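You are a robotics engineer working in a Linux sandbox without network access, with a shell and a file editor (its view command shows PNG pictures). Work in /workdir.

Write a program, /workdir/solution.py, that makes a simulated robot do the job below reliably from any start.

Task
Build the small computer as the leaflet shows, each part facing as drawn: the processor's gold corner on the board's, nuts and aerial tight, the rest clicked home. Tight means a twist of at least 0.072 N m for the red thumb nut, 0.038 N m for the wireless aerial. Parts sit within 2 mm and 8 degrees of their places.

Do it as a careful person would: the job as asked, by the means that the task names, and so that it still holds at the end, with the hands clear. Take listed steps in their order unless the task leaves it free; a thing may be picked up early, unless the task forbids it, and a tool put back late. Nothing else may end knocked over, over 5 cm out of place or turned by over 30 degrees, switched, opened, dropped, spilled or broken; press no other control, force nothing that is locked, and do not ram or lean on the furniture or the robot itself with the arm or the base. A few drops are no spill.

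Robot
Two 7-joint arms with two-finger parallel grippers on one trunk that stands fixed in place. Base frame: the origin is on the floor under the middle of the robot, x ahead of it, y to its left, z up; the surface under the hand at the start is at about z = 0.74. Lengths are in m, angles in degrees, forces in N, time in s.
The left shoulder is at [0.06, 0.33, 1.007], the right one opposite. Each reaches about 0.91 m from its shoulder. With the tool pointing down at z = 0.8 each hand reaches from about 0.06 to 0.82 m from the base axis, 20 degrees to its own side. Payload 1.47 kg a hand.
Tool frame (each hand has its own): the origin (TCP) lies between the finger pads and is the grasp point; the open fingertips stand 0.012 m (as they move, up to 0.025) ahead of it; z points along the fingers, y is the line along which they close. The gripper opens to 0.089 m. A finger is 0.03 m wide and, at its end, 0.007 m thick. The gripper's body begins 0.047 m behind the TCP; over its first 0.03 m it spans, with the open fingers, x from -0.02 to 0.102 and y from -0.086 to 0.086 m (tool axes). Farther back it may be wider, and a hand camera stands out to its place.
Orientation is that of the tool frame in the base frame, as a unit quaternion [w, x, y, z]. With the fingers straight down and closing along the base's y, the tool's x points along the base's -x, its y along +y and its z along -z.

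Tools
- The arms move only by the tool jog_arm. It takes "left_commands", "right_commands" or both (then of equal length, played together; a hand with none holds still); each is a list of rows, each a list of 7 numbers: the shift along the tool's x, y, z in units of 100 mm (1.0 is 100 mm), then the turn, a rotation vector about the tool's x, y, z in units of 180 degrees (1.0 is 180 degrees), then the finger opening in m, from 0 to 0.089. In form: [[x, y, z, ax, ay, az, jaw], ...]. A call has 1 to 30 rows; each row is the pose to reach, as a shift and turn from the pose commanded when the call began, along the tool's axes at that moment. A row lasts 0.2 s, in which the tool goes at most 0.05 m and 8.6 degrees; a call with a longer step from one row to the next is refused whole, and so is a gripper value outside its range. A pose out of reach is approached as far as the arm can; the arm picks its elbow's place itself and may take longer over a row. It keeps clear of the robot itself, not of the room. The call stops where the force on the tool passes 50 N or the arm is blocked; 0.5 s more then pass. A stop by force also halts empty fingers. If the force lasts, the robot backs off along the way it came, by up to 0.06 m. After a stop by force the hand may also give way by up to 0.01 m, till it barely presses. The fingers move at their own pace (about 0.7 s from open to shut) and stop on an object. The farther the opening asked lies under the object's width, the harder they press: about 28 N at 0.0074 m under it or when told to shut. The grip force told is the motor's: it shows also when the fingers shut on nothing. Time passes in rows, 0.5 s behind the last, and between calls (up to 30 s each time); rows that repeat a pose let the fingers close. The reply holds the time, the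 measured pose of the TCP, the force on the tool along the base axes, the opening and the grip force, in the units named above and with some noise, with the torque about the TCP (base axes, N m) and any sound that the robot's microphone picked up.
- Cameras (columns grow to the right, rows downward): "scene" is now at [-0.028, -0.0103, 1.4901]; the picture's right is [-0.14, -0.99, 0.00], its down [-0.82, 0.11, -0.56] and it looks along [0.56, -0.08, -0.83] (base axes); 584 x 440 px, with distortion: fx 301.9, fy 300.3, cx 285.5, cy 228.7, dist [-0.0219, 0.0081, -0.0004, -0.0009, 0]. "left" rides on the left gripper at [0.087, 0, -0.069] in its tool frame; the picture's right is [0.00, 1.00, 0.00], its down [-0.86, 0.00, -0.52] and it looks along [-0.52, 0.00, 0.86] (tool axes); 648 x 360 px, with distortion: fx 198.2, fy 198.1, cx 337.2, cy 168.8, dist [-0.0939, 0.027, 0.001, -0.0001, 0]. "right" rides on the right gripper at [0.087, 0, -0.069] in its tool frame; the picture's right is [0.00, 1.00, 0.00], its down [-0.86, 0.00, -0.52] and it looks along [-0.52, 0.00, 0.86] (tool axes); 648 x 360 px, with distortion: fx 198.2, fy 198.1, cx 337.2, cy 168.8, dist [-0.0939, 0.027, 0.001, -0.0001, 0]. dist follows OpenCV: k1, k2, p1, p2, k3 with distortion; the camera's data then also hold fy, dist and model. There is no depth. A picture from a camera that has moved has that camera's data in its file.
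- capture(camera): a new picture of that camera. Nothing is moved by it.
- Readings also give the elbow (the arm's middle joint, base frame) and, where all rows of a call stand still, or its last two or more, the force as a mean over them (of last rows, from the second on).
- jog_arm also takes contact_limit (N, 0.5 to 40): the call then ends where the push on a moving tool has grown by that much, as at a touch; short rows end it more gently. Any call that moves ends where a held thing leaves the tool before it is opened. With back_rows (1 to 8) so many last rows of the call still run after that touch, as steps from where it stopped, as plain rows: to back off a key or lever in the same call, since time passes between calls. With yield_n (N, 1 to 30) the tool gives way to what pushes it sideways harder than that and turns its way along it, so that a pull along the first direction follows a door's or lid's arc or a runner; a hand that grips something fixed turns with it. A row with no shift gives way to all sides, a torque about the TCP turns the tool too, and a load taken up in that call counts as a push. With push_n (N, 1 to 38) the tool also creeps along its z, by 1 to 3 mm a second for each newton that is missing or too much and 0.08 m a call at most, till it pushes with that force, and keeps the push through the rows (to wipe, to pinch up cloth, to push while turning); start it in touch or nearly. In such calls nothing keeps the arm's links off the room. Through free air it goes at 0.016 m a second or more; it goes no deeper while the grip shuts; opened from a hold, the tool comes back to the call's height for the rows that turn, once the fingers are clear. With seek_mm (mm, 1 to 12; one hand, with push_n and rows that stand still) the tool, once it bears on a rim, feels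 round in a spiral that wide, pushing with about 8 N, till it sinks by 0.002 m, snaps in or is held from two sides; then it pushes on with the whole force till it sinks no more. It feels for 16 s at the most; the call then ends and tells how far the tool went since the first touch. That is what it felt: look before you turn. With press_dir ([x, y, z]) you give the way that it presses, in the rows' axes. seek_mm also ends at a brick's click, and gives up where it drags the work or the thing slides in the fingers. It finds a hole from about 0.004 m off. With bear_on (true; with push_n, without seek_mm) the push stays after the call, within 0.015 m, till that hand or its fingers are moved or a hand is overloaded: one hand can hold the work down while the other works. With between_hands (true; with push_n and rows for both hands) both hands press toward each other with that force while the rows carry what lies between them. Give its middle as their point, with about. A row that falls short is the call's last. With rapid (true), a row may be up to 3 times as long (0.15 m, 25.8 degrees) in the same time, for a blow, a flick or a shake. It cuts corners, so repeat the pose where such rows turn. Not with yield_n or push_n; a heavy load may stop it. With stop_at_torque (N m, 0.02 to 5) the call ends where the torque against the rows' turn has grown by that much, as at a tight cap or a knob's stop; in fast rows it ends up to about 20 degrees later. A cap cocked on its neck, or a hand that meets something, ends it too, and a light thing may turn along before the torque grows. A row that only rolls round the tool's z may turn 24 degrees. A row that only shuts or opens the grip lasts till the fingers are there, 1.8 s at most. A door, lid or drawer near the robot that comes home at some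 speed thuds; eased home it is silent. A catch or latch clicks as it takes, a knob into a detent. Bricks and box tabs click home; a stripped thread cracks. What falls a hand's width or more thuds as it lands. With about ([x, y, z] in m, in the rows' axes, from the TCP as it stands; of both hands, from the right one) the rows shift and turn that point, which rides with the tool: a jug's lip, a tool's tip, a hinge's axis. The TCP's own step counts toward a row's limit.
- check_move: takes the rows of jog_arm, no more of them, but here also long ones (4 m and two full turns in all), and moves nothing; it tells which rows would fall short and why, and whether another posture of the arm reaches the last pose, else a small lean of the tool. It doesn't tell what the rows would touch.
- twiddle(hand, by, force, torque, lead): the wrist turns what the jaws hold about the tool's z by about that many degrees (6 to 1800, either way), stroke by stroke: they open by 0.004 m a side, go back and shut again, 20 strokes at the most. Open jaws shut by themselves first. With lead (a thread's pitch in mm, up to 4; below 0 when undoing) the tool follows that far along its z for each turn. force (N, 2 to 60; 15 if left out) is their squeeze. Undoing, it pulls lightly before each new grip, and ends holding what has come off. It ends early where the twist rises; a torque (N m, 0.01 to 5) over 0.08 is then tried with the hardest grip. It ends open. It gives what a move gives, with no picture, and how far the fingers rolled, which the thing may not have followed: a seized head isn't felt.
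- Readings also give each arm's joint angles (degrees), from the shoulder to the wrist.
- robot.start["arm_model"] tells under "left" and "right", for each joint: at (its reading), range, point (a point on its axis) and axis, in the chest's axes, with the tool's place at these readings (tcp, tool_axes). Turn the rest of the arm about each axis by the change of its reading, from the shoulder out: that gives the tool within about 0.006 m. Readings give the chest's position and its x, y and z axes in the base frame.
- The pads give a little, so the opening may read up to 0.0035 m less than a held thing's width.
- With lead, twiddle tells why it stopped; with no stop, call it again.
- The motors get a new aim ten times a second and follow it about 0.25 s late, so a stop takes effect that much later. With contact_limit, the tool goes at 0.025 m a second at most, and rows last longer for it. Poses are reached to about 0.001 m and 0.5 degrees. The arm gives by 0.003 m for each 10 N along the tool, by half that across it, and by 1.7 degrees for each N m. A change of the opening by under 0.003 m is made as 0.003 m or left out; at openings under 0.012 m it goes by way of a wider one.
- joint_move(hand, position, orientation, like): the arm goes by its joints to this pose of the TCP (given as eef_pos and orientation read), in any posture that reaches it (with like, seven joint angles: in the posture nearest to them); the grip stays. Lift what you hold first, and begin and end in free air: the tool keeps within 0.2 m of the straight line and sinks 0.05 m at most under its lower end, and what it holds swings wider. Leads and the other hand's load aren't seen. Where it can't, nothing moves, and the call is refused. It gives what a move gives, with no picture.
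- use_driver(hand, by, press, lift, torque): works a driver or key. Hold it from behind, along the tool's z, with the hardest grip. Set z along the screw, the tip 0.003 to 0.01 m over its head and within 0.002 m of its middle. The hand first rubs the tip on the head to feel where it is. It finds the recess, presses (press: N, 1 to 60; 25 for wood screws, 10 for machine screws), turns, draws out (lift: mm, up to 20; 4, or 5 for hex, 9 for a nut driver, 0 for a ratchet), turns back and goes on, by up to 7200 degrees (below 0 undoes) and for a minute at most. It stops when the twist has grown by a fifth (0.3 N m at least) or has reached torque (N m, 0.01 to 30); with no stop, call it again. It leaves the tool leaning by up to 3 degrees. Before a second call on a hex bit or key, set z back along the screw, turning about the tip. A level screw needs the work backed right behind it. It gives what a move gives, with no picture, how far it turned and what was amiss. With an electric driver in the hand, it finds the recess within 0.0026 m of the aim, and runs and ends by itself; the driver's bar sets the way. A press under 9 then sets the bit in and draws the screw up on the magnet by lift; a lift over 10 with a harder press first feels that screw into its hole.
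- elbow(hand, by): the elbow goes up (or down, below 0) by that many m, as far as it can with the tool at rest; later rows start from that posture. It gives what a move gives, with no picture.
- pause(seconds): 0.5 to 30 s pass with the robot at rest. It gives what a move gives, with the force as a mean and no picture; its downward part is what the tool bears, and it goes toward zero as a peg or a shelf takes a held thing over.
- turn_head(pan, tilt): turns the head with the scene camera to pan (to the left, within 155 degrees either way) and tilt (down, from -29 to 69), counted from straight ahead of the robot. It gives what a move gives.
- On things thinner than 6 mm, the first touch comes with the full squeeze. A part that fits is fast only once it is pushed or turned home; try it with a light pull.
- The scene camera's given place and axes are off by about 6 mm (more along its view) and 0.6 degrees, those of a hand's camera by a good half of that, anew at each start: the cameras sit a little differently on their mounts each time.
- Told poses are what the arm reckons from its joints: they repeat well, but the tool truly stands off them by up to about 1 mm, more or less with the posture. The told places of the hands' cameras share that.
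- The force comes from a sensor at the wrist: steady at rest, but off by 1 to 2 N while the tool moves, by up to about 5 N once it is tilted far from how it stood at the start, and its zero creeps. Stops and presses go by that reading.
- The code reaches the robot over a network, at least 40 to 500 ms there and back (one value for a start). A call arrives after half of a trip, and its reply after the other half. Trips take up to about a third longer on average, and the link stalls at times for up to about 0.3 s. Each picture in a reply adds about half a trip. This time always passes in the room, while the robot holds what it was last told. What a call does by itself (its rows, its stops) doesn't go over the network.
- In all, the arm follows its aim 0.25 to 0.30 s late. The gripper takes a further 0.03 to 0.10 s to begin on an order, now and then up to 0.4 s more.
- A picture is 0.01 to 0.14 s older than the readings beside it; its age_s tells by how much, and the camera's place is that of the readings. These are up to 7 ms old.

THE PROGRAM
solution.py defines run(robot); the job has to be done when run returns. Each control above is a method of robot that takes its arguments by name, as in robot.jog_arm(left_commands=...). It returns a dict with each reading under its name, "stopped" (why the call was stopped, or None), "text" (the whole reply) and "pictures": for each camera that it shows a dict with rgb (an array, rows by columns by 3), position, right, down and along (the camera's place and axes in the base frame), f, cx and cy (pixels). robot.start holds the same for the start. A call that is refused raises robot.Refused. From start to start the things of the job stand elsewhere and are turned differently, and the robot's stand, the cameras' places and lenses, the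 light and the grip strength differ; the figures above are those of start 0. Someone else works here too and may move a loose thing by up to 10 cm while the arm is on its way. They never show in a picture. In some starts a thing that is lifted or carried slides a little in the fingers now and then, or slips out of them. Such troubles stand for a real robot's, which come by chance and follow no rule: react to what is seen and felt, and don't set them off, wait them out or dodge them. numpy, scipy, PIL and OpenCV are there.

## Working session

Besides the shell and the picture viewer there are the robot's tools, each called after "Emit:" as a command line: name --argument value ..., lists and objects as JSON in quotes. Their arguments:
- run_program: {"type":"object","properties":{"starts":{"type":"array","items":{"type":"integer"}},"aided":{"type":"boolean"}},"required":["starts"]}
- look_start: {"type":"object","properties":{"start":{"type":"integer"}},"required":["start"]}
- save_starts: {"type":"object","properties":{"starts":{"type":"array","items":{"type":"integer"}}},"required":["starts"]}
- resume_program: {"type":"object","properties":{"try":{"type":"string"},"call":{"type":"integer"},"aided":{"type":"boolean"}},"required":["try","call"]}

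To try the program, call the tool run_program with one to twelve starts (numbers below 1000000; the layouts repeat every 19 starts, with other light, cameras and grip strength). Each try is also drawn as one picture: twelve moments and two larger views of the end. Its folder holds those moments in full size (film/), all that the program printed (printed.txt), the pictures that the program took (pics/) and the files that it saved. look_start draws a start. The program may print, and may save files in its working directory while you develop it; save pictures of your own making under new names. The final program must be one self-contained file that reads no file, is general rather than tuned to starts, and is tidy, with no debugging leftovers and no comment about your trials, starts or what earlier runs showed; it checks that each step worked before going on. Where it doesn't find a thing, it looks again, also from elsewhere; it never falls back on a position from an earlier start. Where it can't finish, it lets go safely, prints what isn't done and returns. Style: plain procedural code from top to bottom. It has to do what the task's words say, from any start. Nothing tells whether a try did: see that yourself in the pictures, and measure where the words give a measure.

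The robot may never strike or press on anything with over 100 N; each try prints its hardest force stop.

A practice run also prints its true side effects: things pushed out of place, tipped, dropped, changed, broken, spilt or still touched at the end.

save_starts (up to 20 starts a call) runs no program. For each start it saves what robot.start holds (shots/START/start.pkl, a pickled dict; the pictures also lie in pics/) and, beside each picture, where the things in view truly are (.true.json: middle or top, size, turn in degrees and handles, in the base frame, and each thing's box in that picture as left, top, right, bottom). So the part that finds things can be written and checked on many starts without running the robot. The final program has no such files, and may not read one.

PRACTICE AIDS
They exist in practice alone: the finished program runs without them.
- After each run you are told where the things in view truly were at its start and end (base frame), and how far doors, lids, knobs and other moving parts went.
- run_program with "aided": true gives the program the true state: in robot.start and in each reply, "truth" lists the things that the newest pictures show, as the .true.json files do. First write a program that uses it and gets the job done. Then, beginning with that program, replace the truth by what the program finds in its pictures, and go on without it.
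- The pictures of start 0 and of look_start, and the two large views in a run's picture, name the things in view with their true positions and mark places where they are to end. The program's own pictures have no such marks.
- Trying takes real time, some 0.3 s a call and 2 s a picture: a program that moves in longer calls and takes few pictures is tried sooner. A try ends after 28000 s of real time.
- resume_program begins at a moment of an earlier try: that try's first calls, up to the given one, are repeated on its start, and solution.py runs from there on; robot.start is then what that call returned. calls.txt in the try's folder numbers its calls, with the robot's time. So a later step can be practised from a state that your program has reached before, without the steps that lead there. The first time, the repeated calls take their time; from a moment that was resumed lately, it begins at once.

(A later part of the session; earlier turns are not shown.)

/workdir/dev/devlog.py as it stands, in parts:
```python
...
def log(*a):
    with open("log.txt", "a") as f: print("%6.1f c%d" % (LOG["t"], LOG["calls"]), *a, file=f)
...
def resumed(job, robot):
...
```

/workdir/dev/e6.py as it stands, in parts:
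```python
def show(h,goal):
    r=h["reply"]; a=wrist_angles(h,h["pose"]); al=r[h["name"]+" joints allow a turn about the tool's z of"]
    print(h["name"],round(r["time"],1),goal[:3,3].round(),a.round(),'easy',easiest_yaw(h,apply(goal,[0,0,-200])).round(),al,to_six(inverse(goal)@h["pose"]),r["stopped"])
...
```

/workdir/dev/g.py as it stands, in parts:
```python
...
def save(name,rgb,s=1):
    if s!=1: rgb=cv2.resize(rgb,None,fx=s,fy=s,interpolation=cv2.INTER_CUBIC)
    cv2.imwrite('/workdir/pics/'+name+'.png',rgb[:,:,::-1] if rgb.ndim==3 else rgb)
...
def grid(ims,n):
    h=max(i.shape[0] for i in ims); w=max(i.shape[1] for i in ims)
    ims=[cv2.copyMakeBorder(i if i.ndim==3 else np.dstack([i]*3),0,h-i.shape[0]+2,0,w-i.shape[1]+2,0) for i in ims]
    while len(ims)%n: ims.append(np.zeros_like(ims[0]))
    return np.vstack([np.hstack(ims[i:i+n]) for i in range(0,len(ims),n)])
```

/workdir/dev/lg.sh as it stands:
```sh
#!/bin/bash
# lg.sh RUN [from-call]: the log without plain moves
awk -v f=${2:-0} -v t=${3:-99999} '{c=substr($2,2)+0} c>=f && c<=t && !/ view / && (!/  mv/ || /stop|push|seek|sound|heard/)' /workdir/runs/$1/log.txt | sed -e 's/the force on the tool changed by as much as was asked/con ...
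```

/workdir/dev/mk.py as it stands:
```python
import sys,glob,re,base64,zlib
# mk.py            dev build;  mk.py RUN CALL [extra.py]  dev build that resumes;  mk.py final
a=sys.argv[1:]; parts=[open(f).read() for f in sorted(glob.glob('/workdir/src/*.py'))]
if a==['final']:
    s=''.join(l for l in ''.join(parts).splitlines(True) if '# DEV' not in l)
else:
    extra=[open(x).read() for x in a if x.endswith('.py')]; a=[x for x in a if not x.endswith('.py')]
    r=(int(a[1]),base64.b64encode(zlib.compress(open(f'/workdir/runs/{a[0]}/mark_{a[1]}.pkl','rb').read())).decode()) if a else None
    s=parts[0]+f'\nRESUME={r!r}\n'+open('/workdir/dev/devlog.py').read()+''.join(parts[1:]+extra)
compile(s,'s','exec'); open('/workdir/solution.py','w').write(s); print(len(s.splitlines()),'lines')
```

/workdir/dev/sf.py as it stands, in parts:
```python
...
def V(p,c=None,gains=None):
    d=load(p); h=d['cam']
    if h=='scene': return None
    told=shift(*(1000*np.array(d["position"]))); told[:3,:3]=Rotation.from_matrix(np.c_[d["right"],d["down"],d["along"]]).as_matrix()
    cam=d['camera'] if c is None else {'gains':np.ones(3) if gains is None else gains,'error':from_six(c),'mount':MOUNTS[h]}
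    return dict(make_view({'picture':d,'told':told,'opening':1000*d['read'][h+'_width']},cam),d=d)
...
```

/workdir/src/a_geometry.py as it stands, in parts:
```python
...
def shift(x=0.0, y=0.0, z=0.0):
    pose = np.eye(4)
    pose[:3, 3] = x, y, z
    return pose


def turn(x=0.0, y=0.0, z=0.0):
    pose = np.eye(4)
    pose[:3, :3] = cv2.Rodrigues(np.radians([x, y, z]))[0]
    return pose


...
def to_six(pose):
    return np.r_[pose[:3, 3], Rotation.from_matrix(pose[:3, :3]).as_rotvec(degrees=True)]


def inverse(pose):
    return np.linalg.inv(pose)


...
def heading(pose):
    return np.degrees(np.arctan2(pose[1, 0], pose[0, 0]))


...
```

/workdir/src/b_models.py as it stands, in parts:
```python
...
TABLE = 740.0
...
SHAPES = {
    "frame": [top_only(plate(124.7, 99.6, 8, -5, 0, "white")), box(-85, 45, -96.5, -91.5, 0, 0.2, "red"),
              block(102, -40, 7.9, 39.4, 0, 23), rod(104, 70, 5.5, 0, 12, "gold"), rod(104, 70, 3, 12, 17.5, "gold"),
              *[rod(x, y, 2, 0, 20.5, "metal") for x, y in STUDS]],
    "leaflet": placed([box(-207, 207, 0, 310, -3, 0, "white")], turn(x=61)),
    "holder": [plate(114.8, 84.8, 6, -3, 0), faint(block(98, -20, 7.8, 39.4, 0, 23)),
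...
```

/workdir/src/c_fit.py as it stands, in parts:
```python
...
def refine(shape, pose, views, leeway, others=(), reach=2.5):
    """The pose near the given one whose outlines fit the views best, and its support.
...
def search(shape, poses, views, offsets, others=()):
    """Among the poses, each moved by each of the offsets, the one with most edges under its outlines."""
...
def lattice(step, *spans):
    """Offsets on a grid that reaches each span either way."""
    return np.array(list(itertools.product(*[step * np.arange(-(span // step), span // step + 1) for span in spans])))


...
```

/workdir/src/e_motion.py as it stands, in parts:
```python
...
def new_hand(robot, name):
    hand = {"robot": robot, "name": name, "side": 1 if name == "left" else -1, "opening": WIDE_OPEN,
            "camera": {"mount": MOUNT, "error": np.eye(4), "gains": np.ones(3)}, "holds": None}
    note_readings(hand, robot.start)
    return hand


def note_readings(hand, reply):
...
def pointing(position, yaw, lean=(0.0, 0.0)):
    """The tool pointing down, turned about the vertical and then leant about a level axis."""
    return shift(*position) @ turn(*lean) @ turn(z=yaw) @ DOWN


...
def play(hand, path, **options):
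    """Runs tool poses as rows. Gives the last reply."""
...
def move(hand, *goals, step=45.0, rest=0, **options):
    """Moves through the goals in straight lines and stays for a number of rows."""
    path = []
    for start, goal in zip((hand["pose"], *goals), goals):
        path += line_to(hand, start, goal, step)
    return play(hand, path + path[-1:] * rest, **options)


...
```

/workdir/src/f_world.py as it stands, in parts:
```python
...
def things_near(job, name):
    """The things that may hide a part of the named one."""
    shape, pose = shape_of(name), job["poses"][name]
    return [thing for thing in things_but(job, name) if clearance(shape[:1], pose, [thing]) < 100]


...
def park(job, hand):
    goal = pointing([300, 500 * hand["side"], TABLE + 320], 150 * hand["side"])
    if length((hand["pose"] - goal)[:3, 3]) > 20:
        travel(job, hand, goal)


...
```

```bash
cd /workdir && W=330 dev/lg.sh 014_start3 223 | grep -v "MARK step" | sed -e "s/it sank and bears again, or is held from two sides/SANK/; s/tool went since the first touch/went/; s/{'contact_limit': 4} {'stopped': //"
```

```text
 991.2 c225 plan processor right cost 19.0 37.6 [-90.27 0.01 -0. ]
 999.6 c228 fit processor [ 0.94 -1.79 0.21 -0.07 -0.09 -0.25] edges 0.73 colours 0.90
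 999.6 c228 plan processor right cost 18.1 37.6 [-90.53 -0.06 -0.09]
1005.2 c232 closed processor 37.6 37.6 [-0.02 -0.2 0.1 -0.01 0.02 0.12] [-0.18 -0.32 0.67]
1009.7 c235 load processor [-0.43 0.04 0.65 -0.01 -0.82 0.08] edges 0.96 colours 0.77 37.6
1009.7 c235 assembly board [ 0.24 -2.26 0.14 0.01 -0.02 0.08] edges 0.78
1013.5 c238 MARK over processor
1015.1 c239 mv r [403.7 6.9 793.2] err [-0.58 -0.37 -5.34 0.25 0.13 0.13] F [-0.1 -0.2 0.5] w 37.6 'in row 4 (right hand): contact'}
1015.1 c239 fed [-0.57 -0.37 -4.34 0.25 0.13 0.13] [-0.1 -0.2 0.5]
1015.1 c239 home [-0.57 -0.37 -4.34 0.25 0.13 0.13] [-0.1 -0.2 0.5]
1018.1 c242 plan heat sink right cost 4.3 53.5 [-158.82 1.44 -0.41]
1022.5 c244 fit heat sink [ 0.85 -1.8 -0.81 -0.79 1.17 -0.14] edges 0.71 colours 0.63
1022.5 c244 plan heat sink right cost 3.4 53.5 [-158.97 0.64 0.76]
1028.4 c248 closed heat sink 54.0 53.5 [-0.25 0.29 -0.02 0. -0.17 0.4 ] [-0.29 -0.17 0.46]
1033.4 c251 load heat sink [-0.98 -0.14 0.99 -0.3 0.14 0.28] edges 0.65 colours 0.62 54.0
1033.4 c251 assembly board [-1.17 0.55 1.39 -0.18 0.12 -0.09] edges 0.82
1037.2 c254 MARK over heat sink
1038.9 c255 mv r [404.6 7.9 813. ] err [-0.25 -0.14 -9.22 -0.12 0.01 -0.49] F [-0.3 -0.1 -0.7] w 54.0 'in row 5 (right hand): contact'}
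1038.9 c255 fed [-0.25 -0.14 -8.22 -0.12 0.01 -0.49] [-0.3 -0.1 -0.7]
1056.6 c256 mv r [404.4 8. 822.2] err [-2.39 1.13 6.7 0.46 -0.23 -0.57] F [-0.97 -0.67 6.74] w 54.0 {'push_n': 8, 'seek_mm': 3} {'the right went': [-0.0021, -0.0015, -0.0004]}
1056.6 c256 sought [-2.63 1.02 -1.53 0.34 -0.23 -1.06] [-0.97 -0.67 6.74]
1058.9 c257 mv r [402. 6.9 815.5] err [ 2.73 0.16 8.49 -0.11 0.34 -0.12] F [-10.79 -4.99 27.76] w 54.0 {'push_n': 36} {'heard': 'snap'}
1058.9 c257 home [ 0.08 1.09 6.97 0.23 0.12 -1.17] [-10.79 -4.99 27.76]
1062.7 c260 plan fan right cost 5.2 50 [-283.96 0.29 0.48]
1068.4 c262 fit fan [ 1.17 -0.96 0.21 0.08 -0.4 0.06] edges 0.99 colours 0.85
1068.4 c262 fan phase 5.358616403186681 0 4.058616403186683
1068.4 c262 plan fan right cost 4.0 50 [-283.9 0.37 0.08]
1074.1 c266 closed fan 50.0 50 [ 0.72 -0.45 -0.19 -0.31 -0.16 -0.07] [-0.21 -0.22 0.7 ]
1083.8 c270 load fan [ 2.05 0.02 -1.06 0.05 -1.22 -0.07] edges 0.52 colours 0.84 50.0
1083.8 c270 assembly board [ 3.34 -3.02 0.38 -0.21 0.03 0.88] edges 0.77
1087.5 c273 MARK over fan
1089.4 c274 mv r [401.4 4.1 829.6] err [ 0.47 0.19 -3.34 0.2 0.05 0.03] F [ 0.1 -0.6 0.5] w 50.0 'in row 7 (right hand): contact'}
1089.4 c274 fed [ 0.46 0.19 -2.34 0.2 0.05 0.03] [ 0.1 -0.6 0.5]
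1096.5 c275 mv r [401.6 4.6 832.9] err [-2.5 0.41 -0.11 -0.24 0.56 -0.97] F [-0.56 -2.08 7.61] w 50.0 {'push_n': 8, 'seek_mm': 3} {'stopped': 'in row 3 (right hand): SANK', 'the right went': [0.0005, -0.0025, 0.0004]}
1096.5 c275 sought [-2.04 0.6 -2.45 -0.04 0.61 -0.94] [-0.56 -2.08 7.61]
1098.8 c276 mv r [402. 2.1 833. ] err [ 1.14 -0.07 4.52 0. -0.32 -0.08] F [ -7. -12.99 28.91] w 50.0 {'push_n': 36} {'heard': 'snap'}
1098.8 c276 home [-0.85 0.51 2.05 -0.04 0.29 -1.02] [ -7. -12.99 28.91]
1102.6 c279 plan memory 1 right cost 7.1 3.8 [-90.07 0.28 0.1 ]
1106.3 c281 fit memory 1 [-0.14 2.52 -0. -0.01 0.06 0.84] edges 0.84 colours 0.49
1106.3 c281 plan memory 1 right cost 6.6 3.8 [-89.23 0.27 0.17]
1112.3 c285 closed memory 1 4.0 3.8 [-0.23 0.31 -0.58 0.33 0.43 -0.04] [ 0.71 -0.24 0.23]
1116.6 c288 load memory 1 [ 0.03 0.07 -0.22 -0.03 -0.1 0.23] edges 0.61 colours 0.50 4.0
1116.6 c288 assembly board [ 2.73 0.38 0.33 -0.17 0.04 0.11] edges 0.88
1120.1 c291 MARK over memory 1
1121.6 c292 mv r [347.7 2.6 803.7] err [-0.52 0.53 -6.8 -0.25 -0.02 0.14] F [ 0.3 -0.3 0.4] w 4.0 'in row 4 (right hand): contact'}
1121.6 c292 fed [-0.51 0.53 -5.8 -0.25 -0.02 0.14] [ 0.3 -0.3 0.4]
1138.9 c293 mv r [348.2 2.1 810.5] err [ 0.22 -0.01 3. -0.65 -0.81 0.97] F [-0.14 0.16 7.88] w 4.4 {'push_n': 8, 'seek_mm': 3} {'the right went': [0.0002, -0.0003, -0.0028]}
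1138.9 c293 sought [-0.29 0.54 -2.8 -0.9 -0.82 1.12] [-0.14 0.16 7.88]
1141.2 c294 mv r [348.2 2.3 807.5] err [ 0.02 0.29 0.7 0.24 0.24 -0.33] F [-5.12 -5.96 33.68] w 4.0 {'push_n': 36} 
1141.2 c294 home [-0.28 0.84 -2.1 -0.65 -0.58 0.79] [-5.12 -5.96 33.68]
1145.2 c297 plan memory 2 right cost 6.8 3.8 [-90.07 0.28 0.1 ]
1148.4 c299 fit memory 2 [-1.15 2.14 -0.01 -0. 0.04 -0.55] edges 0.73 colours 0.46
1148.4 c299 plan memory 2 right cost 6.3 3.8 [-90.63 0.28 0.14]
1154.3 c303 closed memory 2 4.0 3.8 [-0.28 0.2 0.6 -0.02 0.11 -0.02] [ 1.91 -0.16 0.18]
1158.5 c306 load memory 2 [ 0.08 0.07 -0.11 -0.03 0.07 0.25] edges 0.57 colours 0.48 4.0
1158.5 c306 assembly board [ 0.38 0.92 -0.08 -0.09 -0.03 -0. ] edges 0.90
1162.5 c309 MARK over memory 2
1164.2 c310 mv r [324.5 2.4 804.5] err [ 0.51 -0.24 -5.64 -0.01 -0.1 -0.02] F [ 0.3 -0.2 0.2] w 4.0 'in row 6 (right hand): contact'}
1164.2 c310 fed [ 0.51 -0.24 -4.64 -0.01 -0.1 -0.02] [ 0.3 -0.2 0.2]
1181.5 c311 mv r [324.3 2.9 810.1] err [ 0.02 1.7 3.3 -0.9 0.4 -2.11] F [ 0.8 -1.35 7.96] w 4.4 {'push_n': 8, 'seek_mm': 3} {'the right went': [0.0016, -0.0003, -0.0029]}
1181.5 c311 sought [ 0.53 1.47 -1.34 -0.91 0.31 -2.13] [ 0.8 -1.35 7.96]
1183.8 c312 mv r [326. 2.9 806.8] err [ 0.48 0.15 4.6 -0.07 -0.73 0.48] F [ -2.16 -17.57 31.45] w 4.0 {'push_n': 36} {'heard': 'snap'}
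1183.8 c312 home [ 1.04 1.67 3.26 -0.99 -0.42 -1.64] [ -2.16 -17.57 31.45]
1187.9 c315 plan power module right cost 20.8 9.1 [-180.07 0.28 0.1 ]
1192.5 c317 fit power module [ 0.87 -0.47 0.02 0.08 0. 0.38] edges 0.91 colours 0.63
1192.5 c317 plan power module right cost 26.1 9.1 [-179.69 0.35 0.1 ]
1198.6 c321 closed power module 8.4 9.1 [-0.51 0.31 -0.68 0.47 -0.33 -0.31] [ 0. -0.27 0.25]
1202.5 c324 load power module [-0.3 0.07 0.18 0.06 -0.02 0.05] edges 0.68 colours 0.70 8.4
1202.5 c324 assembly board [ 2.52 2.16 0.52 -0.08 0.09 0.8 ] edges 0.69
1205.9 c327 MARK over power module
1208.0 c328 mv r [391.9 -65.6 809.9] err [ 0.56 -0.32 -8.43 -0.2 -0.03 0.16] F [ 0. -0.4 0.4] w 8.4 'in row 7 (right hand): contact'}
1208.0 c328 fed [ 0.56 -0.32 -7.43 -0.2 -0.03 0.16] [ 0. -0.4 0.4]
1215.4 c329 mv r [392.4 -65.3 818.3] err [ 0.08 1.1 2.7 1.26 0.01 -0.57] F [-0.92 -2.39 7.36] w 8.4 {'push_n': 8, 'seek_mm': 3} {'stopped': 'in row 3 (right hand): SANK', 'the right went': [0.0, -0.0011, -0.0016]}
1215.4 c329 sought [ 0.63 0.78 -4.73 1.06 -0.02 -0.41] [-0.92 -2.39 7.36]
1217.7 c330 mv r [392.5 -66.4 815.6] err [-0.01 -0.61 4.31 -0.57 -0.12 -0.11] F [-9.5 -9.18 30.2 ] w 8.4 {'push_n': 36} {'heard': 'snap'}
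1217.7 c330 home [ 0.62 0.09 -0.43 0.49 -0.14 -0.53] [-9.5 -9.18 30.2 ]
1221.5 c333 plan aerial right cost 0.7 9 [-180.07 0.28 0.1 ]
1225.1 c335 fit aerial [ 1.03 -0.43 -0.03 -0.13 0.07 0. ] edges 0.75 colours 0.98
1225.1 c335 plan aerial right cost 0.3 9 [-180.07 0.15 0.17]
1232.5 c339 closed aerial 9.2 9 [-0.03 0.46 0.06 -0.19 0.06 -0.27] [ 0.17 -0.12 0.26]
1236.5 c342 load aerial [-0.69 0.28 -0.84 -0.31 1.52 0. ] edges 0.60 colours 0.93 9.2
1236.5 c342 assembly frame [-1.03 0.34 0.16 -0.01 0.02 -0.09] edges 0.85
1239.9 c345 MARK over aerial
1241.9 c346 mv r [ 462.1 -123. 835.7] err [ 0.7 1.32 -5.12 0.21 0.02 -0.4 ] F [ 0.3 -0.3 -0.9] w 9.2 'in row 7 (right hand): contact'}
1241.9 c346 fed [ 0.7 1.32 -4.12 0.21 0.02 -0.4 ] [ 0.3 -0.3 -0.9]
1244.3 c347 mv r [ 462.1 -124.5 840.8] err [ 0.6 0.36 0.5 -0.18 0.08 -5.29] F [-2.6 0. 1.3] w 9.2 {'push_n': 4} 
1244.3 c347 turned [ 0.09 1.66 -3.62 -0.04 -0.33 114.31] [-2.6 0. 1.3] [0.0, -360.0]
1245.2 c348 mv r [ 461.4 -124.5 840.3] err [ -0.12 0.19 -0. -0.01 0.2 -120. ] F [-3.1 0.1 1.5] w 9.2 {'push_n': 4} 
1245.2 c348 turned [ 0.32 1.65 -3.62 -0.21 -0.43 114.31] [-3.1 0.1 1.5] [0.0, -360.0]
1246.5 c349 pulled [ 0.23 1.7 -3.62 -0.07 -0.46 114.42] [ 0.43 1.1 -5.04]
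1324.0 c351 mv r [ 462.1 -123. 836.7] err [ 0.18 1.62 -1.42 -0.45 0.19 9.43] F [ 0.01 -0.18 0.42] w 14.8 twiddle stop {'stopped': 't at the wrist rose to the torque asked for', 'fingers rolled': 968.0, 'strokes': 8}
1324.0 c351 home [ 0.18 1.62 -1.42 -0.45 0.19 9.43] [ 0.01 -0.18 0.42]
1327.0 c354 plan drive right cost 1.2 7 [-180.07 0.28 0.1 ]
1330.3 c356 fit drive [0.66 0. 0.02 0.39 0.01 0.1 ] edges 0.66 colours 0.66
1330.3 c356 plan drive right cost 0.6 7 [-179.97 0.67 0.11]
1336.8 c360 closed drive 6.8 7 [ 0.02 -0.68 -0.33 0.09 0.23 -0.15] [ 0.03 -0.41 0.42]
1341.3 c363 load drive [1.69 0.1 0.14 0.16 2.21 0.05] edges 0.17 colours 0.93 6.8
1341.3 c363 assembly frame [ 0.81 -0.46 0.13 -0.04 0.03 -0.44] edges 0.82
1345.1 c366 MARK over drive
1349.2 c367 mv r [ 350.9 -122.5 842.2] err [ 0.5 0.27 -4.5 -0.02 -0.19 0.21] F [ 0.2 -0.2 1. ] w 6.8 'in row 17 (right hand): contact'}
1349.2 c367 fed [ 0.5 0.27 -3.5 -0.02 -0.19 0.21] [ 0.2 -0.2 1. ]
1351.5 c368 mv r [ 351.4 -122.8 846.7] err [ 0.21 -0.1 1.1 -0.12 -0.11 -0.11] F [ -7.77 -11.45 31.12] w 7.2 {'push_n': 36} {'heard': 'snap'}
1351.5 c368 home [ 0.71 0.17 -2.4 -0.14 -0.3 0.09] [ -7.77 -11.45 31.12]
```

```bash
cd /workdir && ls runs/014_start3/snap* | sed 's/.*snap_//' | tr '\n' ' '; cd dev; cat > show.py <<'E'
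import sys
from sf import *
# show.py RUN scale x0 x1 y0 y1 cols n n n ...: raw crops (turned upright)
run=sys.argv[1]; s=float(sys.argv[2]); x0,x1,y0,y1,cols=map(int,sys.argv[3:8]); ims=[]
for n in sys.argv[8:]:
    r,n=n.split(':') if ':' in n else (run,n)
    v=V(glob.glob(f'/workdir/runs/{r}*/snap_{int(n):03d}*')[0])
    im=(255*np.clip(v['image']/255,0,1)**0.7).astype(np.uint8)[::-1,::-1][y0:y1,x0:x1]
    im=cv2.resize(im,None,fx=s,fy=s,interpolation=cv2.INTER_CUBIC); cv2.putText(im,n,(4,16),0,0.6,(255,255,0),1); ims.append(im)
save('a',grid(ims,cols))
E
python3 show.py 014 2.4 180 450 110 360 2 11 12 14 15
```

```text
000_.pkl 001_nut_2.pkl 002_nut_2.pkl 003_nut_2.pkl 004_nut_3.pkl 005_nut_3.pkl 006_nut_3.pkl 007_nut_4.pkl 008_nut_4.pkl 009_nut_4.pkl 010_processor.pkl 011_processor.pkl 012_processor.pkl 013_heat_sink.pkl 014_heat_sink.pkl 015_heat_sink.pkl 016_fan.pkl 017_fan.pkl 018_fan.pkl 019_memory_1.pkl 020_memory_1.pkl 021_memory_1.pkl 022_memory_2.pkl 023_memory_2.pkl 024_memory_2.pkl 025_power_module.pkl 026_power_module.pkl 027_power_module.pkl 028_aerial.pkl 029_aerial.pkl 030_aerial.pkl 031_drive.pkl 032_drive.pkl 033_drive.pkl 
```

View /workdir/pics/a.png

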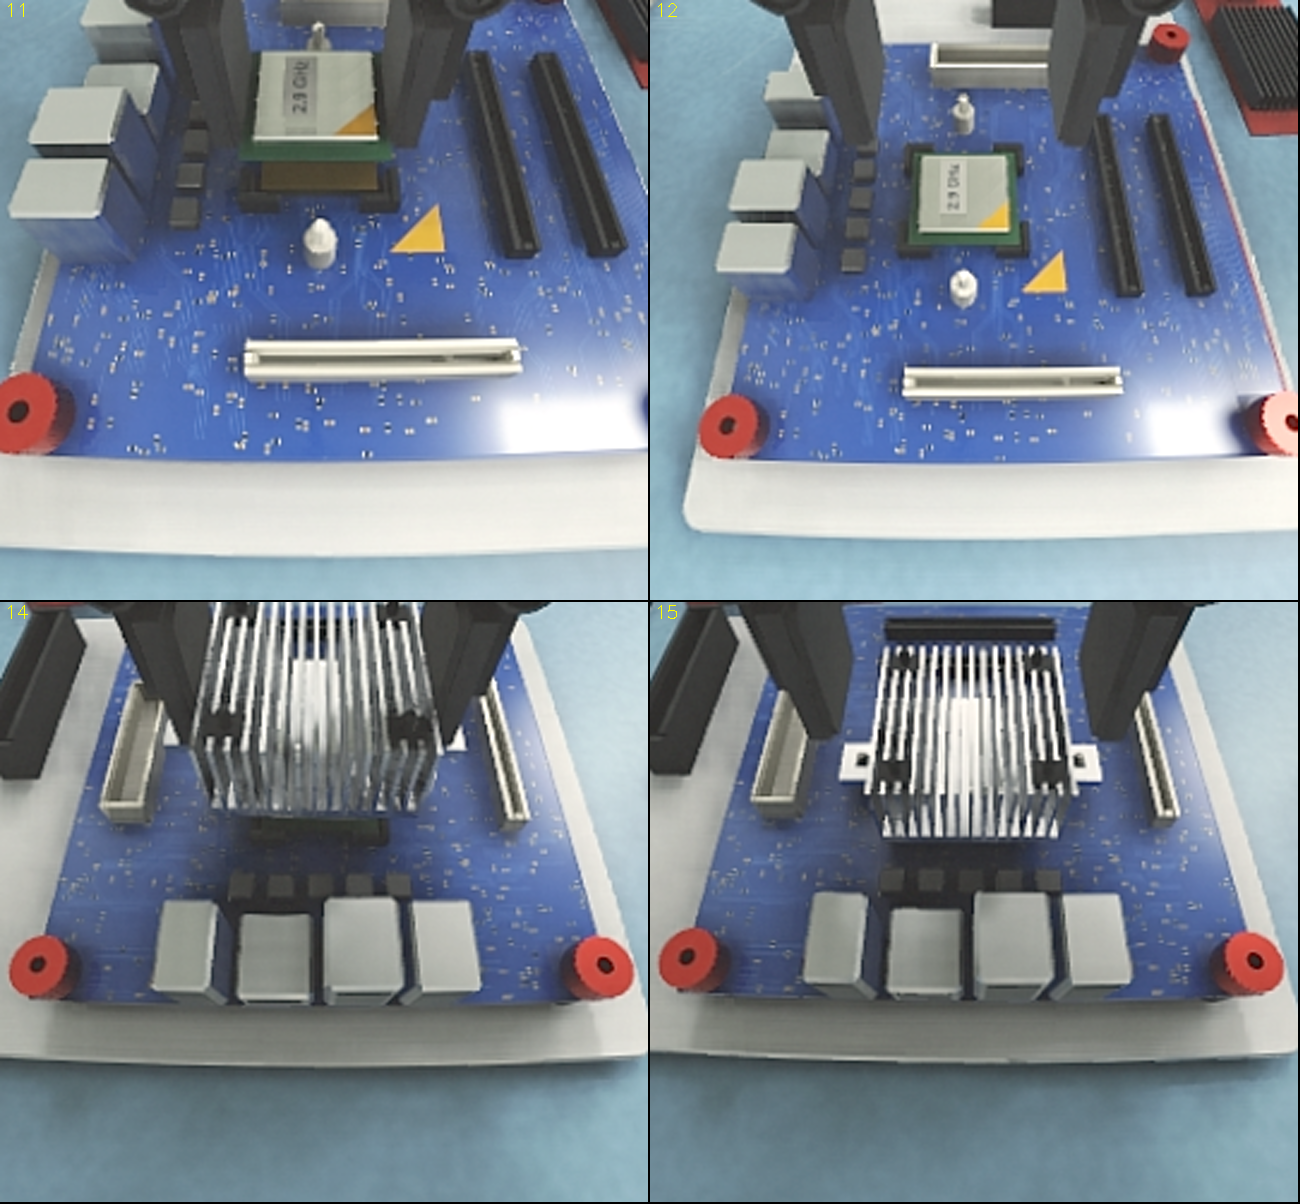

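```bash
cd /workdir/dev; python3 show.py 014 1.6 180 450 100 360 3 17 18 19 20 21 23 24 26 27
```

```text
(no output)
```

View /workdir/pics/a.png

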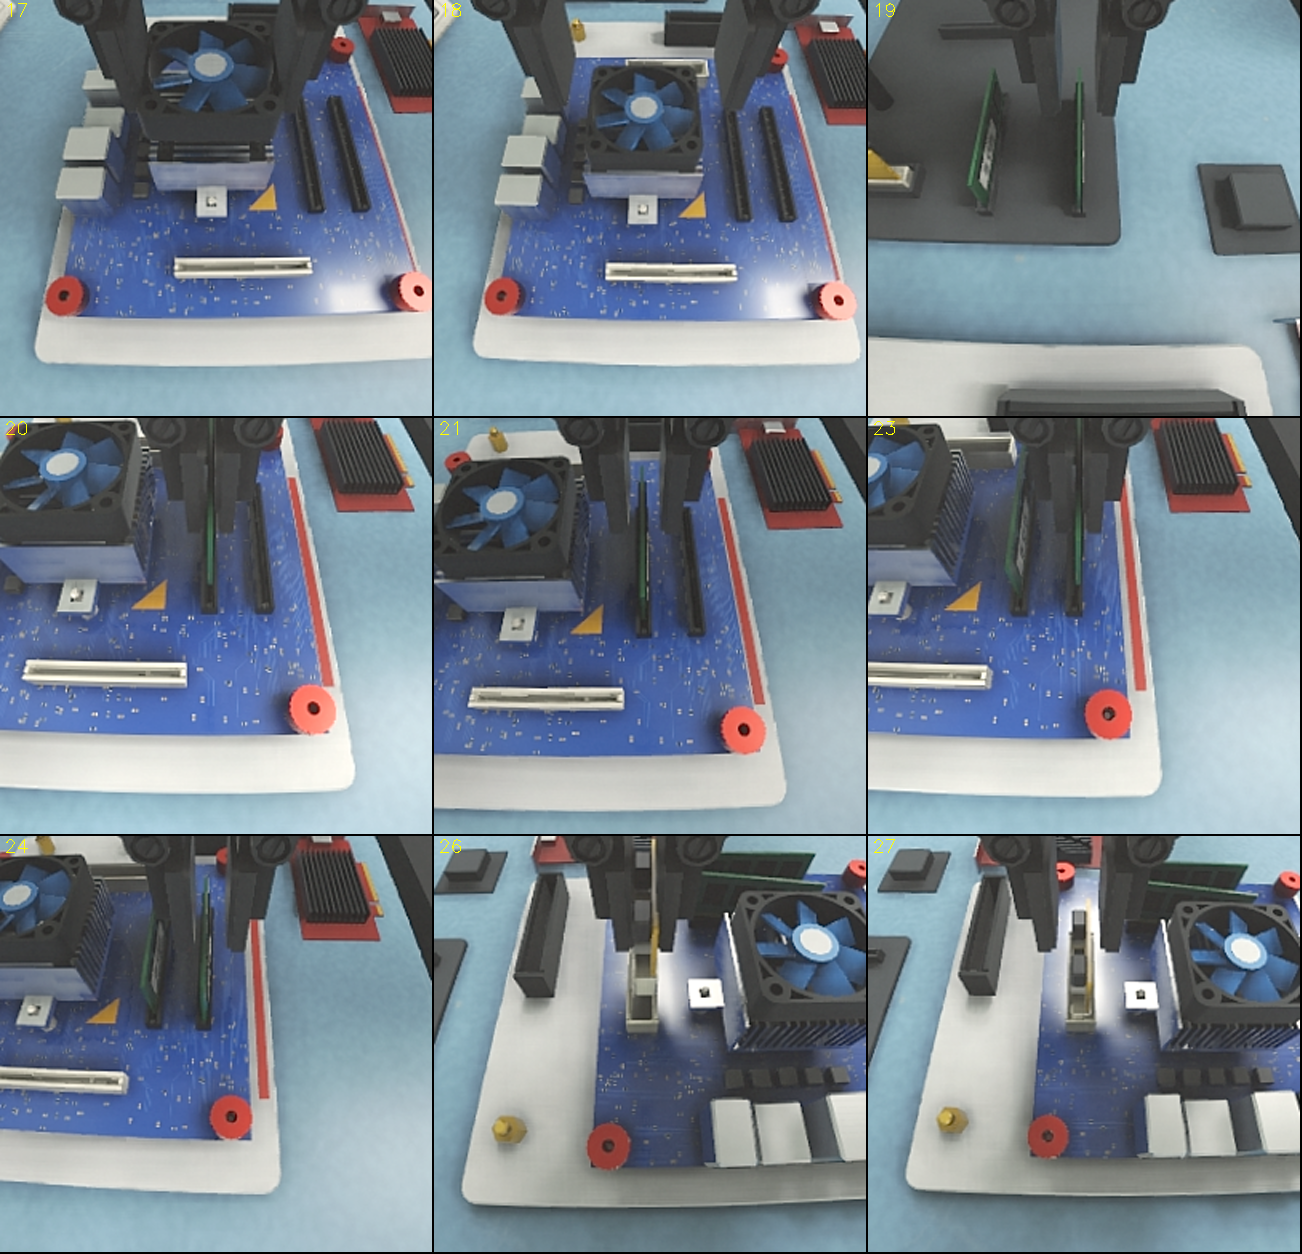

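```bash
cd /workdir && cat > dev/x1.py <<'E'

def run(robot):
    job = {"hands": [new_hand(robot, "left"), new_hand(robot, "right")], "poses": {}, "seats": {"frame": np.eye(4)}}
    job = resumed(job, robot)
    hand = job["hands"][1]
    park(job, job["hands"][0])
    g = pointing([420, -60, 930], -150)
    move(hand, g, rest=2)
    def jog(rows, **k):
        note_readings(hand, robot.jog_arm(right_commands=[[*(np.array(r) / np.repeat([100, 180], 3)).tolist(), 0.089] for r in rows], **k))
        return to_six(inverse(g) @ hand["pose"])
    log("start", to_six(inverse(g) @ hand["pose"]))
    log("zero", np.array([jog([[0] * 6] * 2)[0] for _ in range(3)]))
    for d in (0.2, -0.2, 0.5, -0.5, 1, -1):
        log("x", d, np.array([jog([[d, 0, 0, 0, 0, 0]] * 2)[0] for _ in range(8)]))
    for d in (0.2, -0.2):
        log("x with z", d, np.array([jog([[d, 0, 2, 0, 0, 0]] * 2)[:3] for _ in range(8)]).T)
    for d in (0.15, -0.15):
        log("rz", d, np.array([jog([[0, 0, 0, 0, 0, d]] * 2)[5] for _ in range(8)]))
    for d in (0, 0.2, -0.2):
        log("out and back", d, np.array([jog([[3, 3, 0, 0, 0, 0]] * 2 + [[d, 0, 0, 0, 0, 0]] * 3)[:3] for _ in range(6)]).T)
    for d in (0, 0.2):
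        log("two calls", d, np.array([[jog([[3, 3, 0, 0, 0, 0]] * 2), jog([[d - 3, -3, 0, 0, 0, 0]] * 2)][1][:3] for _ in range(6)]).T)
E
python3 dev/mk.py dev/x1.py
```

```text
1143 lines
```

Emit:
run_program --starts '[3]' --aided true

```text
start 3: the program ran to its end; ended at 160 s after 129 calls; force stops 0; side effects: none; picture: runs/015_start3/film.png
truly, at the start (base frame, m): open computer frame middle [0.397, -0.014, 0.757], turned -90.0 degrees; blue mainboard middle [0.432, 0.23, 0.781], turned -90.0 degrees; new processor middle [0.272, -0.205, 0.756], turned -90.0 degrees; black spacer middle [0.561, 0.177, 0.747], turned -7.0 degrees; black spacer middle [0.55, 0.265, 0.747], turned -28.0 degrees; black spacer middle [0.212, 0.322, 0.747], turned -24.0 degrees; black spacer middle [0.359, 0.326, 0.747], turned 170.0 degrees; red thumb nut middle [0.228, 0.139, 0.746], turned 35.0 degrees; red thumb nut middle [0.536, 0.09, 0.746], turned 162.0 degrees; red thumb nut middle [0.255, -0.001, 0.746], turned 160.0 degrees; red thumb nut middle [0.197, 0.095, 0.746], turned -98.0 degrees; short memory module middle [0.363, -0.235, 0.761], turned -90.0 degrees; short memory module middle [0.409, -0.235, 0.761], turned -90.0 degrees; finned heat sink middle [0.26, -0.366, 0.757], turned -69.0 degrees; small cooling fan middle [0.344, -0.505, 0.747], turned 76.0 degrees; yellow power module middle [0.475, -0.215, 0.764], turned -90.0 degrees
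truly, at the end (base frame, m): open computer frame middle [0.397, -0.014, 0.757], turned -90.0 degrees; blue mainboard middle [0.432, 0.23, 0.781], turned -90.0 degrees; new processor middle [0.272, -0.205, 0.756], turned -90.0 degrees; black spacer middle [0.561, 0.177, 0.747], turned -7.0 degrees; black spacer middle [0.55, 0.265, 0.747], turned -28.0 degrees; black spacer middle [0.212, 0.322, 0.747], turned -24.0 degrees; black spacer middle [0.359, 0.326, 0.747], turned 170.0 degrees; red thumb nut middle [0.228, 0.139, 0.746], turned 35.0 degrees; red thumb nut middle [0.536, 0.09, 0.746], turned 162.0 degrees; red thumb nut middle [0.255, -0.001, 0.746], turned 160.0 degrees; red thumb nut middle [0.197, 0.095, 0.746], turned -98.0 degrees; short memory module middle [0.363, -0.235, 0.761], turned -90.0 degrees; short memory module middle [0.409, -0.235, 0.761], turned -90.0 degrees; finned heat sink middle [0.26, -0.366, 0.757], turned -69.0 degrees; small cooling fan middle [0.344, -0.505, 0.747], turned 76.0 degrees; yellow power module middle [0.475, -0.215, 0.764], turned -90.0 degrees
```

```bash
cd /workdir && cut -c1-200 runs/015_start3/log.txt
```

```text
   5.2 c1   mv l [ 302.8  492.8 1060.7] err [-0.72 -0.33 -0.12 -0.14 -0.08  0.14] F [-0.3  0.6  0.1] w 88.8  
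   6.5 c2   mv l [ 300.  500. 1060.] err [-0.66  0.26  0.6  -0.36 -0.02 -0.09] F [-0.04  0.07  0.06] w 88.8  
  11.6 c3   mv r [420. -60. 930.] err [ 0.4   0.11  0.    0.14 -0.08 -0.02] F [0.1 0.1 0.2] w 88.8  
  12.7 c4   mv r [420. -60. 930.] err [ 0.35  0.2  -0.1   0.14 -0.08 -0.27] F [0.19 0.11 0.09] w 88.8  
  12.7 c4 start [ 0.35  0.2  -0.1   0.14 -0.08 -0.27]
  12.7 c4 zero [0.35 0.35 0.35]
  12.7 c4 x 0.2 [0.35 0.35 0.35 0.35 0.35 1.02 1.63 1.59]
  12.7 c4 x -0.2 [1.59 1.59 0.75 0.82 0.82 0.82 0.06 0.11]
  12.7 c4 x 0.5 [0.2  1.11 1.74 1.7  1.79 3.27 3.24 3.24]
  12.7 c4 x -0.5 [3.24 3.24 1.94 1.89 1.89 0.62 0.35 0.4 ]
  12.7 c4 x 1 [0.4  2.02 3.15 3.07 4.59 5.41 6.95 8.25]
  12.7 c4 x -1 [ 6.86  5.86  4.53  4.56  3.22  1.82  0.88 -0.69]
  12.7 c4 x with z 0.2 [[ 0.35  0.12  0.26  0.15  0.9   1.65  1.61  1.66]
 [ 0.2   0.19  0.15 -0.26 -0.75  0.14  0.01 -0.08]
 [ 2.    4.2   6.4   8.3  10.3  12.4  14.5  16.3 ]]
  12.7 c4 x with z -0.2 [[ 1.35  1.58  1.25  1.08 -0.19  0.14  0.31  0.17]
 [-0.14 -0.13  0.03 -0.07  0.12 -0.04  0.06  0.1 ]
 [18.4  20.3  21.6  23.9  26.   28.2  30.3  32.1 ]]
  12.7 c4 rz 0.15 [-0.27  0.34  0.34  0.34  0.82  0.82  0.82  0.82]
  12.7 c4 rz -0.15 [ 0.82  0.82  0.82  0.82  0.34  0.34  0.34 -0.16]
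  12.7 c4 out and back 0 [[ 0.14  0.12 -0.31  0.    0.22  0.17]
 [-0.04  0.19 -0.06  0.    0.01  0.1 ]
 [32.   31.9  31.9  32.   32.   32.  ]]
  12.7 c4 out and back 0.2 [[ 0.14  0.32  0.77  0.53  0.57  1.49]
 [-0.04 -0.16 -0.13  0.08  0.21 -0.18]
 [32.   32.   31.9  31.9  31.8  32.8 ]]
  12.7 c4 out and back -0.2 [[ 1.03  0.56  0.42  0.41  0.22  0.17]
 [ 0.02  0.44  0.47  0.7   0.01  0.1 ]
 [32.7  32.6  32.5  32.3  32.4  32.3 ]]
  12.7 c4 two calls 0 [[ 0.46  0.48  0.36  0.19 -0.11  0.03]
 [-0.2   0.16 -0.02 -0.12 -0.41 -0.45]
 [32.   32.4  32.4  32.4  32.5  32.3 ]]
  12.7 c4 two calls 0.2 [[ 0.11  0.42  0.11  0.87  0.6   0.73]
 [-0.4  -0.33 -0.4  -0.31 -0.23 -0.27]
 [32.5  32.1  32.2  31.4  31.8  32.  ]]
```

```bash
cd /workdir && cat > dev/x1.py <<'E'

def run(robot):
    job = {"hands": [new_hand(robot, "left"), new_hand(robot, "right")], "poses": {}, "seats": {"frame": np.eye(4)}}
    job = resumed(job, robot)
    hand = job["hands"][1]
    park(job, job["hands"][0])
    for g in [pointing([420, -60, 930], -150), pointing([500, 80, 900], -95)]:
      for d, a, n in [(3, 1.2, 1), (4, 1.6, 2), (6, 2.5, 2)]:
        move(hand, shift(11, 7, 9) @ g, g, rest=1)
        log("try", d, a, n)
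        for k in range(4):
            out = shift(*(g[:3, 3] + d)) @ turn(a, a, a) @ shift(*-g[:3, 3]) @ g
            play(hand, [out] * n + [g] * 2)
        move(hand, shift(z=-6) @ hand["pose"], step=1.5, contact_limit=4)
        move(hand, shift(z=-6) @ hand["pose"], step=3, contact_limit=4)
E
python3 dev/mk.py dev/x1.py
```

```text
1135 lines
```

Emit:
run_program --starts '[3]' --aided true

```text
start 3: the program ran to its end; ended at 73 s after 45 calls; force stops 0; side effects: none; picture: runs/016_start3/film.png
truly, at the start (base frame, m): open computer frame middle [0.397, -0.014, 0.757], turned -90.0 degrees; blue mainboard middle [0.432, 0.23, 0.781], turned -90.0 degrees; new processor middle [0.272, -0.205, 0.756], turned -90.0 degrees; black spacer middle [0.561, 0.177, 0.747], turned -7.0 degrees; black spacer middle [0.55, 0.265, 0.747], turned -28.0 degrees; black spacer middle [0.212, 0.322, 0.747], turned -24.0 degrees; black spacer middle [0.359, 0.326, 0.747], turned 170.0 degrees; red thumb nut middle [0.228, 0.139, 0.746], turned 35.0 degrees; red thumb nut middle [0.536, 0.09, 0.746], turned 162.0 degrees; red thumb nut middle [0.255, -0.001, 0.746], turned 160.0 degrees; red thumb nut middle [0.197, 0.095, 0.746], turned -98.0 degrees; short memory module middle [0.363, -0.235, 0.761], turned -90.0 degrees; short memory module middle [0.409, -0.235, 0.761], turned -90.0 degrees; finned heat sink middle [0.26, -0.366, 0.757], turned -69.0 degrees; small cooling fan middle [0.344, -0.505, 0.747], turned 76.0 degrees; yellow power module middle [0.475, -0.215, 0.764], turned -90.0 degrees
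truly, at the end (base frame, m): open computer frame middle [0.397, -0.014, 0.757], turned -90.0 degrees; blue mainboard middle [0.432, 0.23, 0.781], turned -90.0 degrees; new processor middle [0.272, -0.205, 0.756], turned -90.0 degrees; black spacer middle [0.561, 0.177, 0.747], turned -7.0 degrees; black spacer middle [0.55, 0.265, 0.747], turned -28.0 degrees; black spacer middle [0.212, 0.322, 0.747], turned -24.0 degrees; black spacer middle [0.359, 0.326, 0.747], turned 170.0 degrees; red thumb nut middle [0.228, 0.139, 0.746], turned 35.0 degrees; red thumb nut middle [0.536, 0.09, 0.746], turned 162.0 degrees; red thumb nut middle [0.255, -0.001, 0.746], turned 160.0 degrees; red thumb nut middle [0.197, 0.095, 0.746], turned -98.0 degrees; short memory module middle [0.363, -0.235, 0.761], turned -90.0 degrees; short memory module middle [0.409, -0.235, 0.761], turned -90.0 degrees; finned heat sink middle [0.26, -0.366, 0.757], turned -69.0 degrees; small cooling fan middle [0.344, -0.505, 0.747], turned 76.0 degrees; yellow power module middle [0.475, -0.215, 0.764], turned -90.0 degrees
```

```bash
cd /workdir && sed -e 's/mv r.*err//; s/F \[.*w 88.8//; s/^.* c[0-9]* //' runs/016_start3/log.txt | tail -n +3
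```

```text
   [ 0.31  0.06 -0.2   0.03 -0.11 -0.02]   
   [ 0.21 -0.57 -0.2   0.03 -0.11 -0.13]   
try 3 1.2 1
   [-0.65  0.32  0.4   0.02  0.36  0.09]   
   [ 0.76  0.09  0.   -0.    0.   -0.13]   
   [-0.76 -0.09 -0.3   0.09 -0.33 -0.02]   
   [-0.05  0.09 -0.2  -0.06  0.22  0.2 ]   
   [ 0.28 -0.3   0.4  -0.    0.    0.  ]  {'contact_limit': 4} 
   [-0.09 -0.05 -0.1  -0.    0.    0.  ]  {'contact_limit': 4} 
   [ 0.04  0.14  0.2  -0.11 -0.03 -0.13]   
try 4 1.6 2
   [ 0.37 -0.25 -0.3   0.11  0.03 -0.27]   
   [-0.41  0.92 -0.3   0.14 -0.08  0.2 ]   
   [ 0.13 -0.62  0.4  -0.25  0.05  0.2 ]   
   [-0.32  0.16  0.3   0.3   0.2  -0.13]   
   [ 0.45  0.02 -0.6  -0.38 -0.34  0.  ]  {'contact_limit': 4} 
   [-0.32  0.16  0.2  -0.   -0.   -0.  ]  {'contact_limit': 4} 
   [ 0.32 -0.16 -0.2  -0.08 -0.14 -0.13]   
try 6 2.5 2
   [ 0.22  0.01  0.2   0.22  0.06 -0.13]   
   [-0.04 -0.14  0.2  -0.17  0.19  0.09]   
   [-0.04 -0.14  0.    0.14 -0.08  0.2 ]   
   [-0.3   0.52 -0.1   0.22  0.06 -0.13]   
   [ 0.24 -0.21 -0.2   0.    0.    0.11]  {'contact_limit': 4} 
   [-0.22 -0.01 -0.1  -0.14  0.08 -0.11]  {'contact_limit': 4} 
   [-0.66  0.46  0.9   0.16 -0.01  0.43]   
try 3 1.2 1
   [ 0.63  0.35  0.1  -0.25 -0.07 -0.06]   
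   [-0.08 -0.9   0.    0.23 -0.25 -0.22]   
   [ 0.14  0.49 -0.6   0.01  0.16 -0.22]   
   [ 0.13  0.39 -0.1   0.08  0.08  0.11]   
   [-0.34 -0.37  0.9   0.    0.   -0.  ]  {'contact_limit': 4} 
   [ 0.34  0.37 -0.5   0.    0.   -0.  ]  {'contact_limit': 4} 
   [-0.14 -0.49  0.6  -0.32  0.01 -0.06]   
try 4 1.6 2
   [-0.56  0.45 -0.3   0.32 -0.01 -0.06]   
   [ 0.17 -0.32  0.4   0.01  0.16  0.11]   
   [ 0.19 -0.12 -0.6  -0.01 -0.16 -0.06]   
   [ 0.33  0.27 -0.5   0.01  0.32  0.03]   
   [-0.38  0.23  0.6  -0.02 -0.49 -0.08]  {'contact_limit': 4} 
   [-0.01 -0.1  -0.4  -0.   -0.    0.  ]  {'contact_limit': 4} 
   [ 0.16 -0.42  0.3  -0.16  0.01  0.51]   
try 6 2.5 2
   [-0.02 -0.2  -0.1   0.25  0.07 -0.54]   
   [-0.77  0.37  0.1  -0.39  0.26  0.27]   
   [ 0.82  0.23  0.3   0.08 -0.08  0.11]   
   [-0.62 -0.25 -0.6  -0.    0.   -0.22]   
   [ 0.51  0.06  0.2   0.08 -0.08 -0.  ]  {'contact_limit': 4} 
   [ 0.31  0.08  0.5   0.08  0.08 -0.  ]  {'contact_limit': 4} 
```

```bash
cd /workdir && python3 - <<'E'
import re,numpy as np
from scipy.spatial.transform import Rotation as R
np.set_printoptions(suppress=True,linewidth=220,precision=1)
t=open('runs/016_start3/texts.txt').read()
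P=np.array([eval(x) for x in re.findall(r'right_eef_pos: (.*)',t)])*1000
Q=np.array([eval(x) for x in re.findall(r'right_orientation: (.*)',t)])
print((P[3:]%10).T)
print((R.from_quat(np.roll(Q[3:],-1,1))*R.from_euler('y',180,degrees=True)).as_euler('xyz',degrees=True).T%5)
E
```

```text
[[9.9 9.6 0.7 9.3 0.  0.1 0.  0.1 0.2 0.1 9.8 9.8 0.2 0.  0.2 0.2 9.9 9.9 0.  0.1 9.9 0.4 0.4 9.1 0.5 0.4 0.  0.4 9.5 0.4 9.7 9.9 0.3 0.5 0.4 9.6 9.8 0.3 0.3 9.7 9.8 9.9]
 [0.6 9.4 0.3 9.7 9.9 0.3 0.3 9.9 0.4 9.  0.6 9.7 9.9 9.6 0.3 0.1 0.1 0.1 9.4 9.7 9.6 9.3 0.6 0.  0.1 0.1 9.8 0.1 9.9 9.4 0.2 0.2 0.3 9.9 9.9 0.2 0.  9.2 0.8 9.4 9.9 0.2]
 [0.2 9.6 0.  0.3 0.2 3.8 7.9 9.8 0.3 0.3 9.6 9.7 4.3 8.1 0.2 9.8 9.8 0.  0.1 4.3 8.4 9.1 9.9 0.  0.6 0.1 3.2 7.7 9.4 0.3 9.6 0.6 0.5 3.9 8.3 9.7 0.1 9.9 9.7 0.6 4.4 7.9]]
[[5.  5.  5.  4.9 0.1 0.1 0.1 0.1 4.9 4.9 0.3 4.7 0.1 0.1 0.1 4.8 0.2 4.9 4.8 4.8 4.9 4.8 0.2 4.8 5.  4.9 4.9 4.9 0.3 4.7 5.  0.  5.  0.  0.  0.2 4.8 0.4 4.9 0.  4.9 4.8]
 [4.9 0.4 0.  4.7 0.2 0.2 0.2 5.  0.  4.9 0.1 0.2 4.9 4.9 4.9 0.1 0.2 4.9 0.1 0.1 0.1 5.  4.9 4.7 0.2 0.1 0.1 0.1 0.  5.  0.2 4.8 0.3 4.8 4.8 0.  0.1 0.3 4.9 0.  4.9 5. ]
 [0.1 4.9 0.1 0.  4.8 4.8 4.8 0.1 0.3 4.8 4.8 0.1 0.1 0.1 0.1 0.1 4.9 4.8 0.1 0.  0.1 4.6 0.1 0.2 0.2 4.9 4.9 4.9 0.1 0.1 4.9 0.1 5.  0.1 0.1 4.5 0.5 4.7 4.9 0.2 0.2 0.2]]
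```

```bash
cd /workdir/dev && export OMP_NUM_THREADS=1 && python3 - <<'E'
from sf import *
v=V('/workdir/runs/014_start3/snap_020_memory_1.pkl'); print([t for t in v['d']['truth']][:2])
E
cat > t3.py <<'E'
from sf import *
def log(*a): pass
for p in sorted(glob.glob('/workdir/runs/014_start3/snap*')):
    v=V(p); d=v['d']; n=int(p.split('snap_')[1][:3])
    if n%3==1: continue
    job={'poses':d['poses'],'seats':d['seats']}
    if d['holds']: job['poses'][d['holds']]=v['tool']@d['load']
    tr={t['name']:t for t in d['truth']}
    out=[]
    for name,tn in (('frame','open computer frame'),('board','blue mainboard')):
        pose=job['poses'][name]; oth=things_near(job,name)
        level = shift(*pose[:2, 3], TABLE + 12 + job["seats"][name][2, 3]) @ turn(z=heading(pose))
        f=search(SHAPES[name],[level@turn(z=a) for a in (-1.5,0,1.5)],[v],lattice(1,6,6,0),oth)
        f,e=refine(SHAPES[name],f,[v],[3,3,.6,.2,.2,2],oth,1.5)
        t=tr.get(tn); out+= [to_six(turn(z=90)@f)[3:], f[:3,3], '%.2f'%e, (f[:2,3]-1000*np.array(t['middle'][:2])).round(1) if t else '']
    print(n,*out)
E
python3 t3.py | sed 's/  */ /g'
```

```text
[{'name': 'open computer frame', 'centre': [0.389, -0.017, 0.757], 'size': [0.25, 0.2, 0.035], 'yaw': -90.0, 'tilt': 0, 'foot_top_z': [0.74, 0.775]}, {'name': 'blue mainboard', 'centre': [0.389, 0.002, 0.782], 'size': [0.17, 0.17, 0.032], 'yaw': -90.0, 'tilt': 0, 'foot_top_z': [0.766, 0.798]}]Traceback (most recent call last):
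  File "/workdir/dev/t3.py", line 15, in <module>
    t=tr.get(tn); out+= [to_six(turn(z=90)@f)[3:], f[:3,3], '%.2f'%e, (f[:2,3]-1000*np.array(t['middle'][:2])).round(1) if t else '']
                                                                                             ~^^^^^^^^^^
KeyError: 'middle'
```

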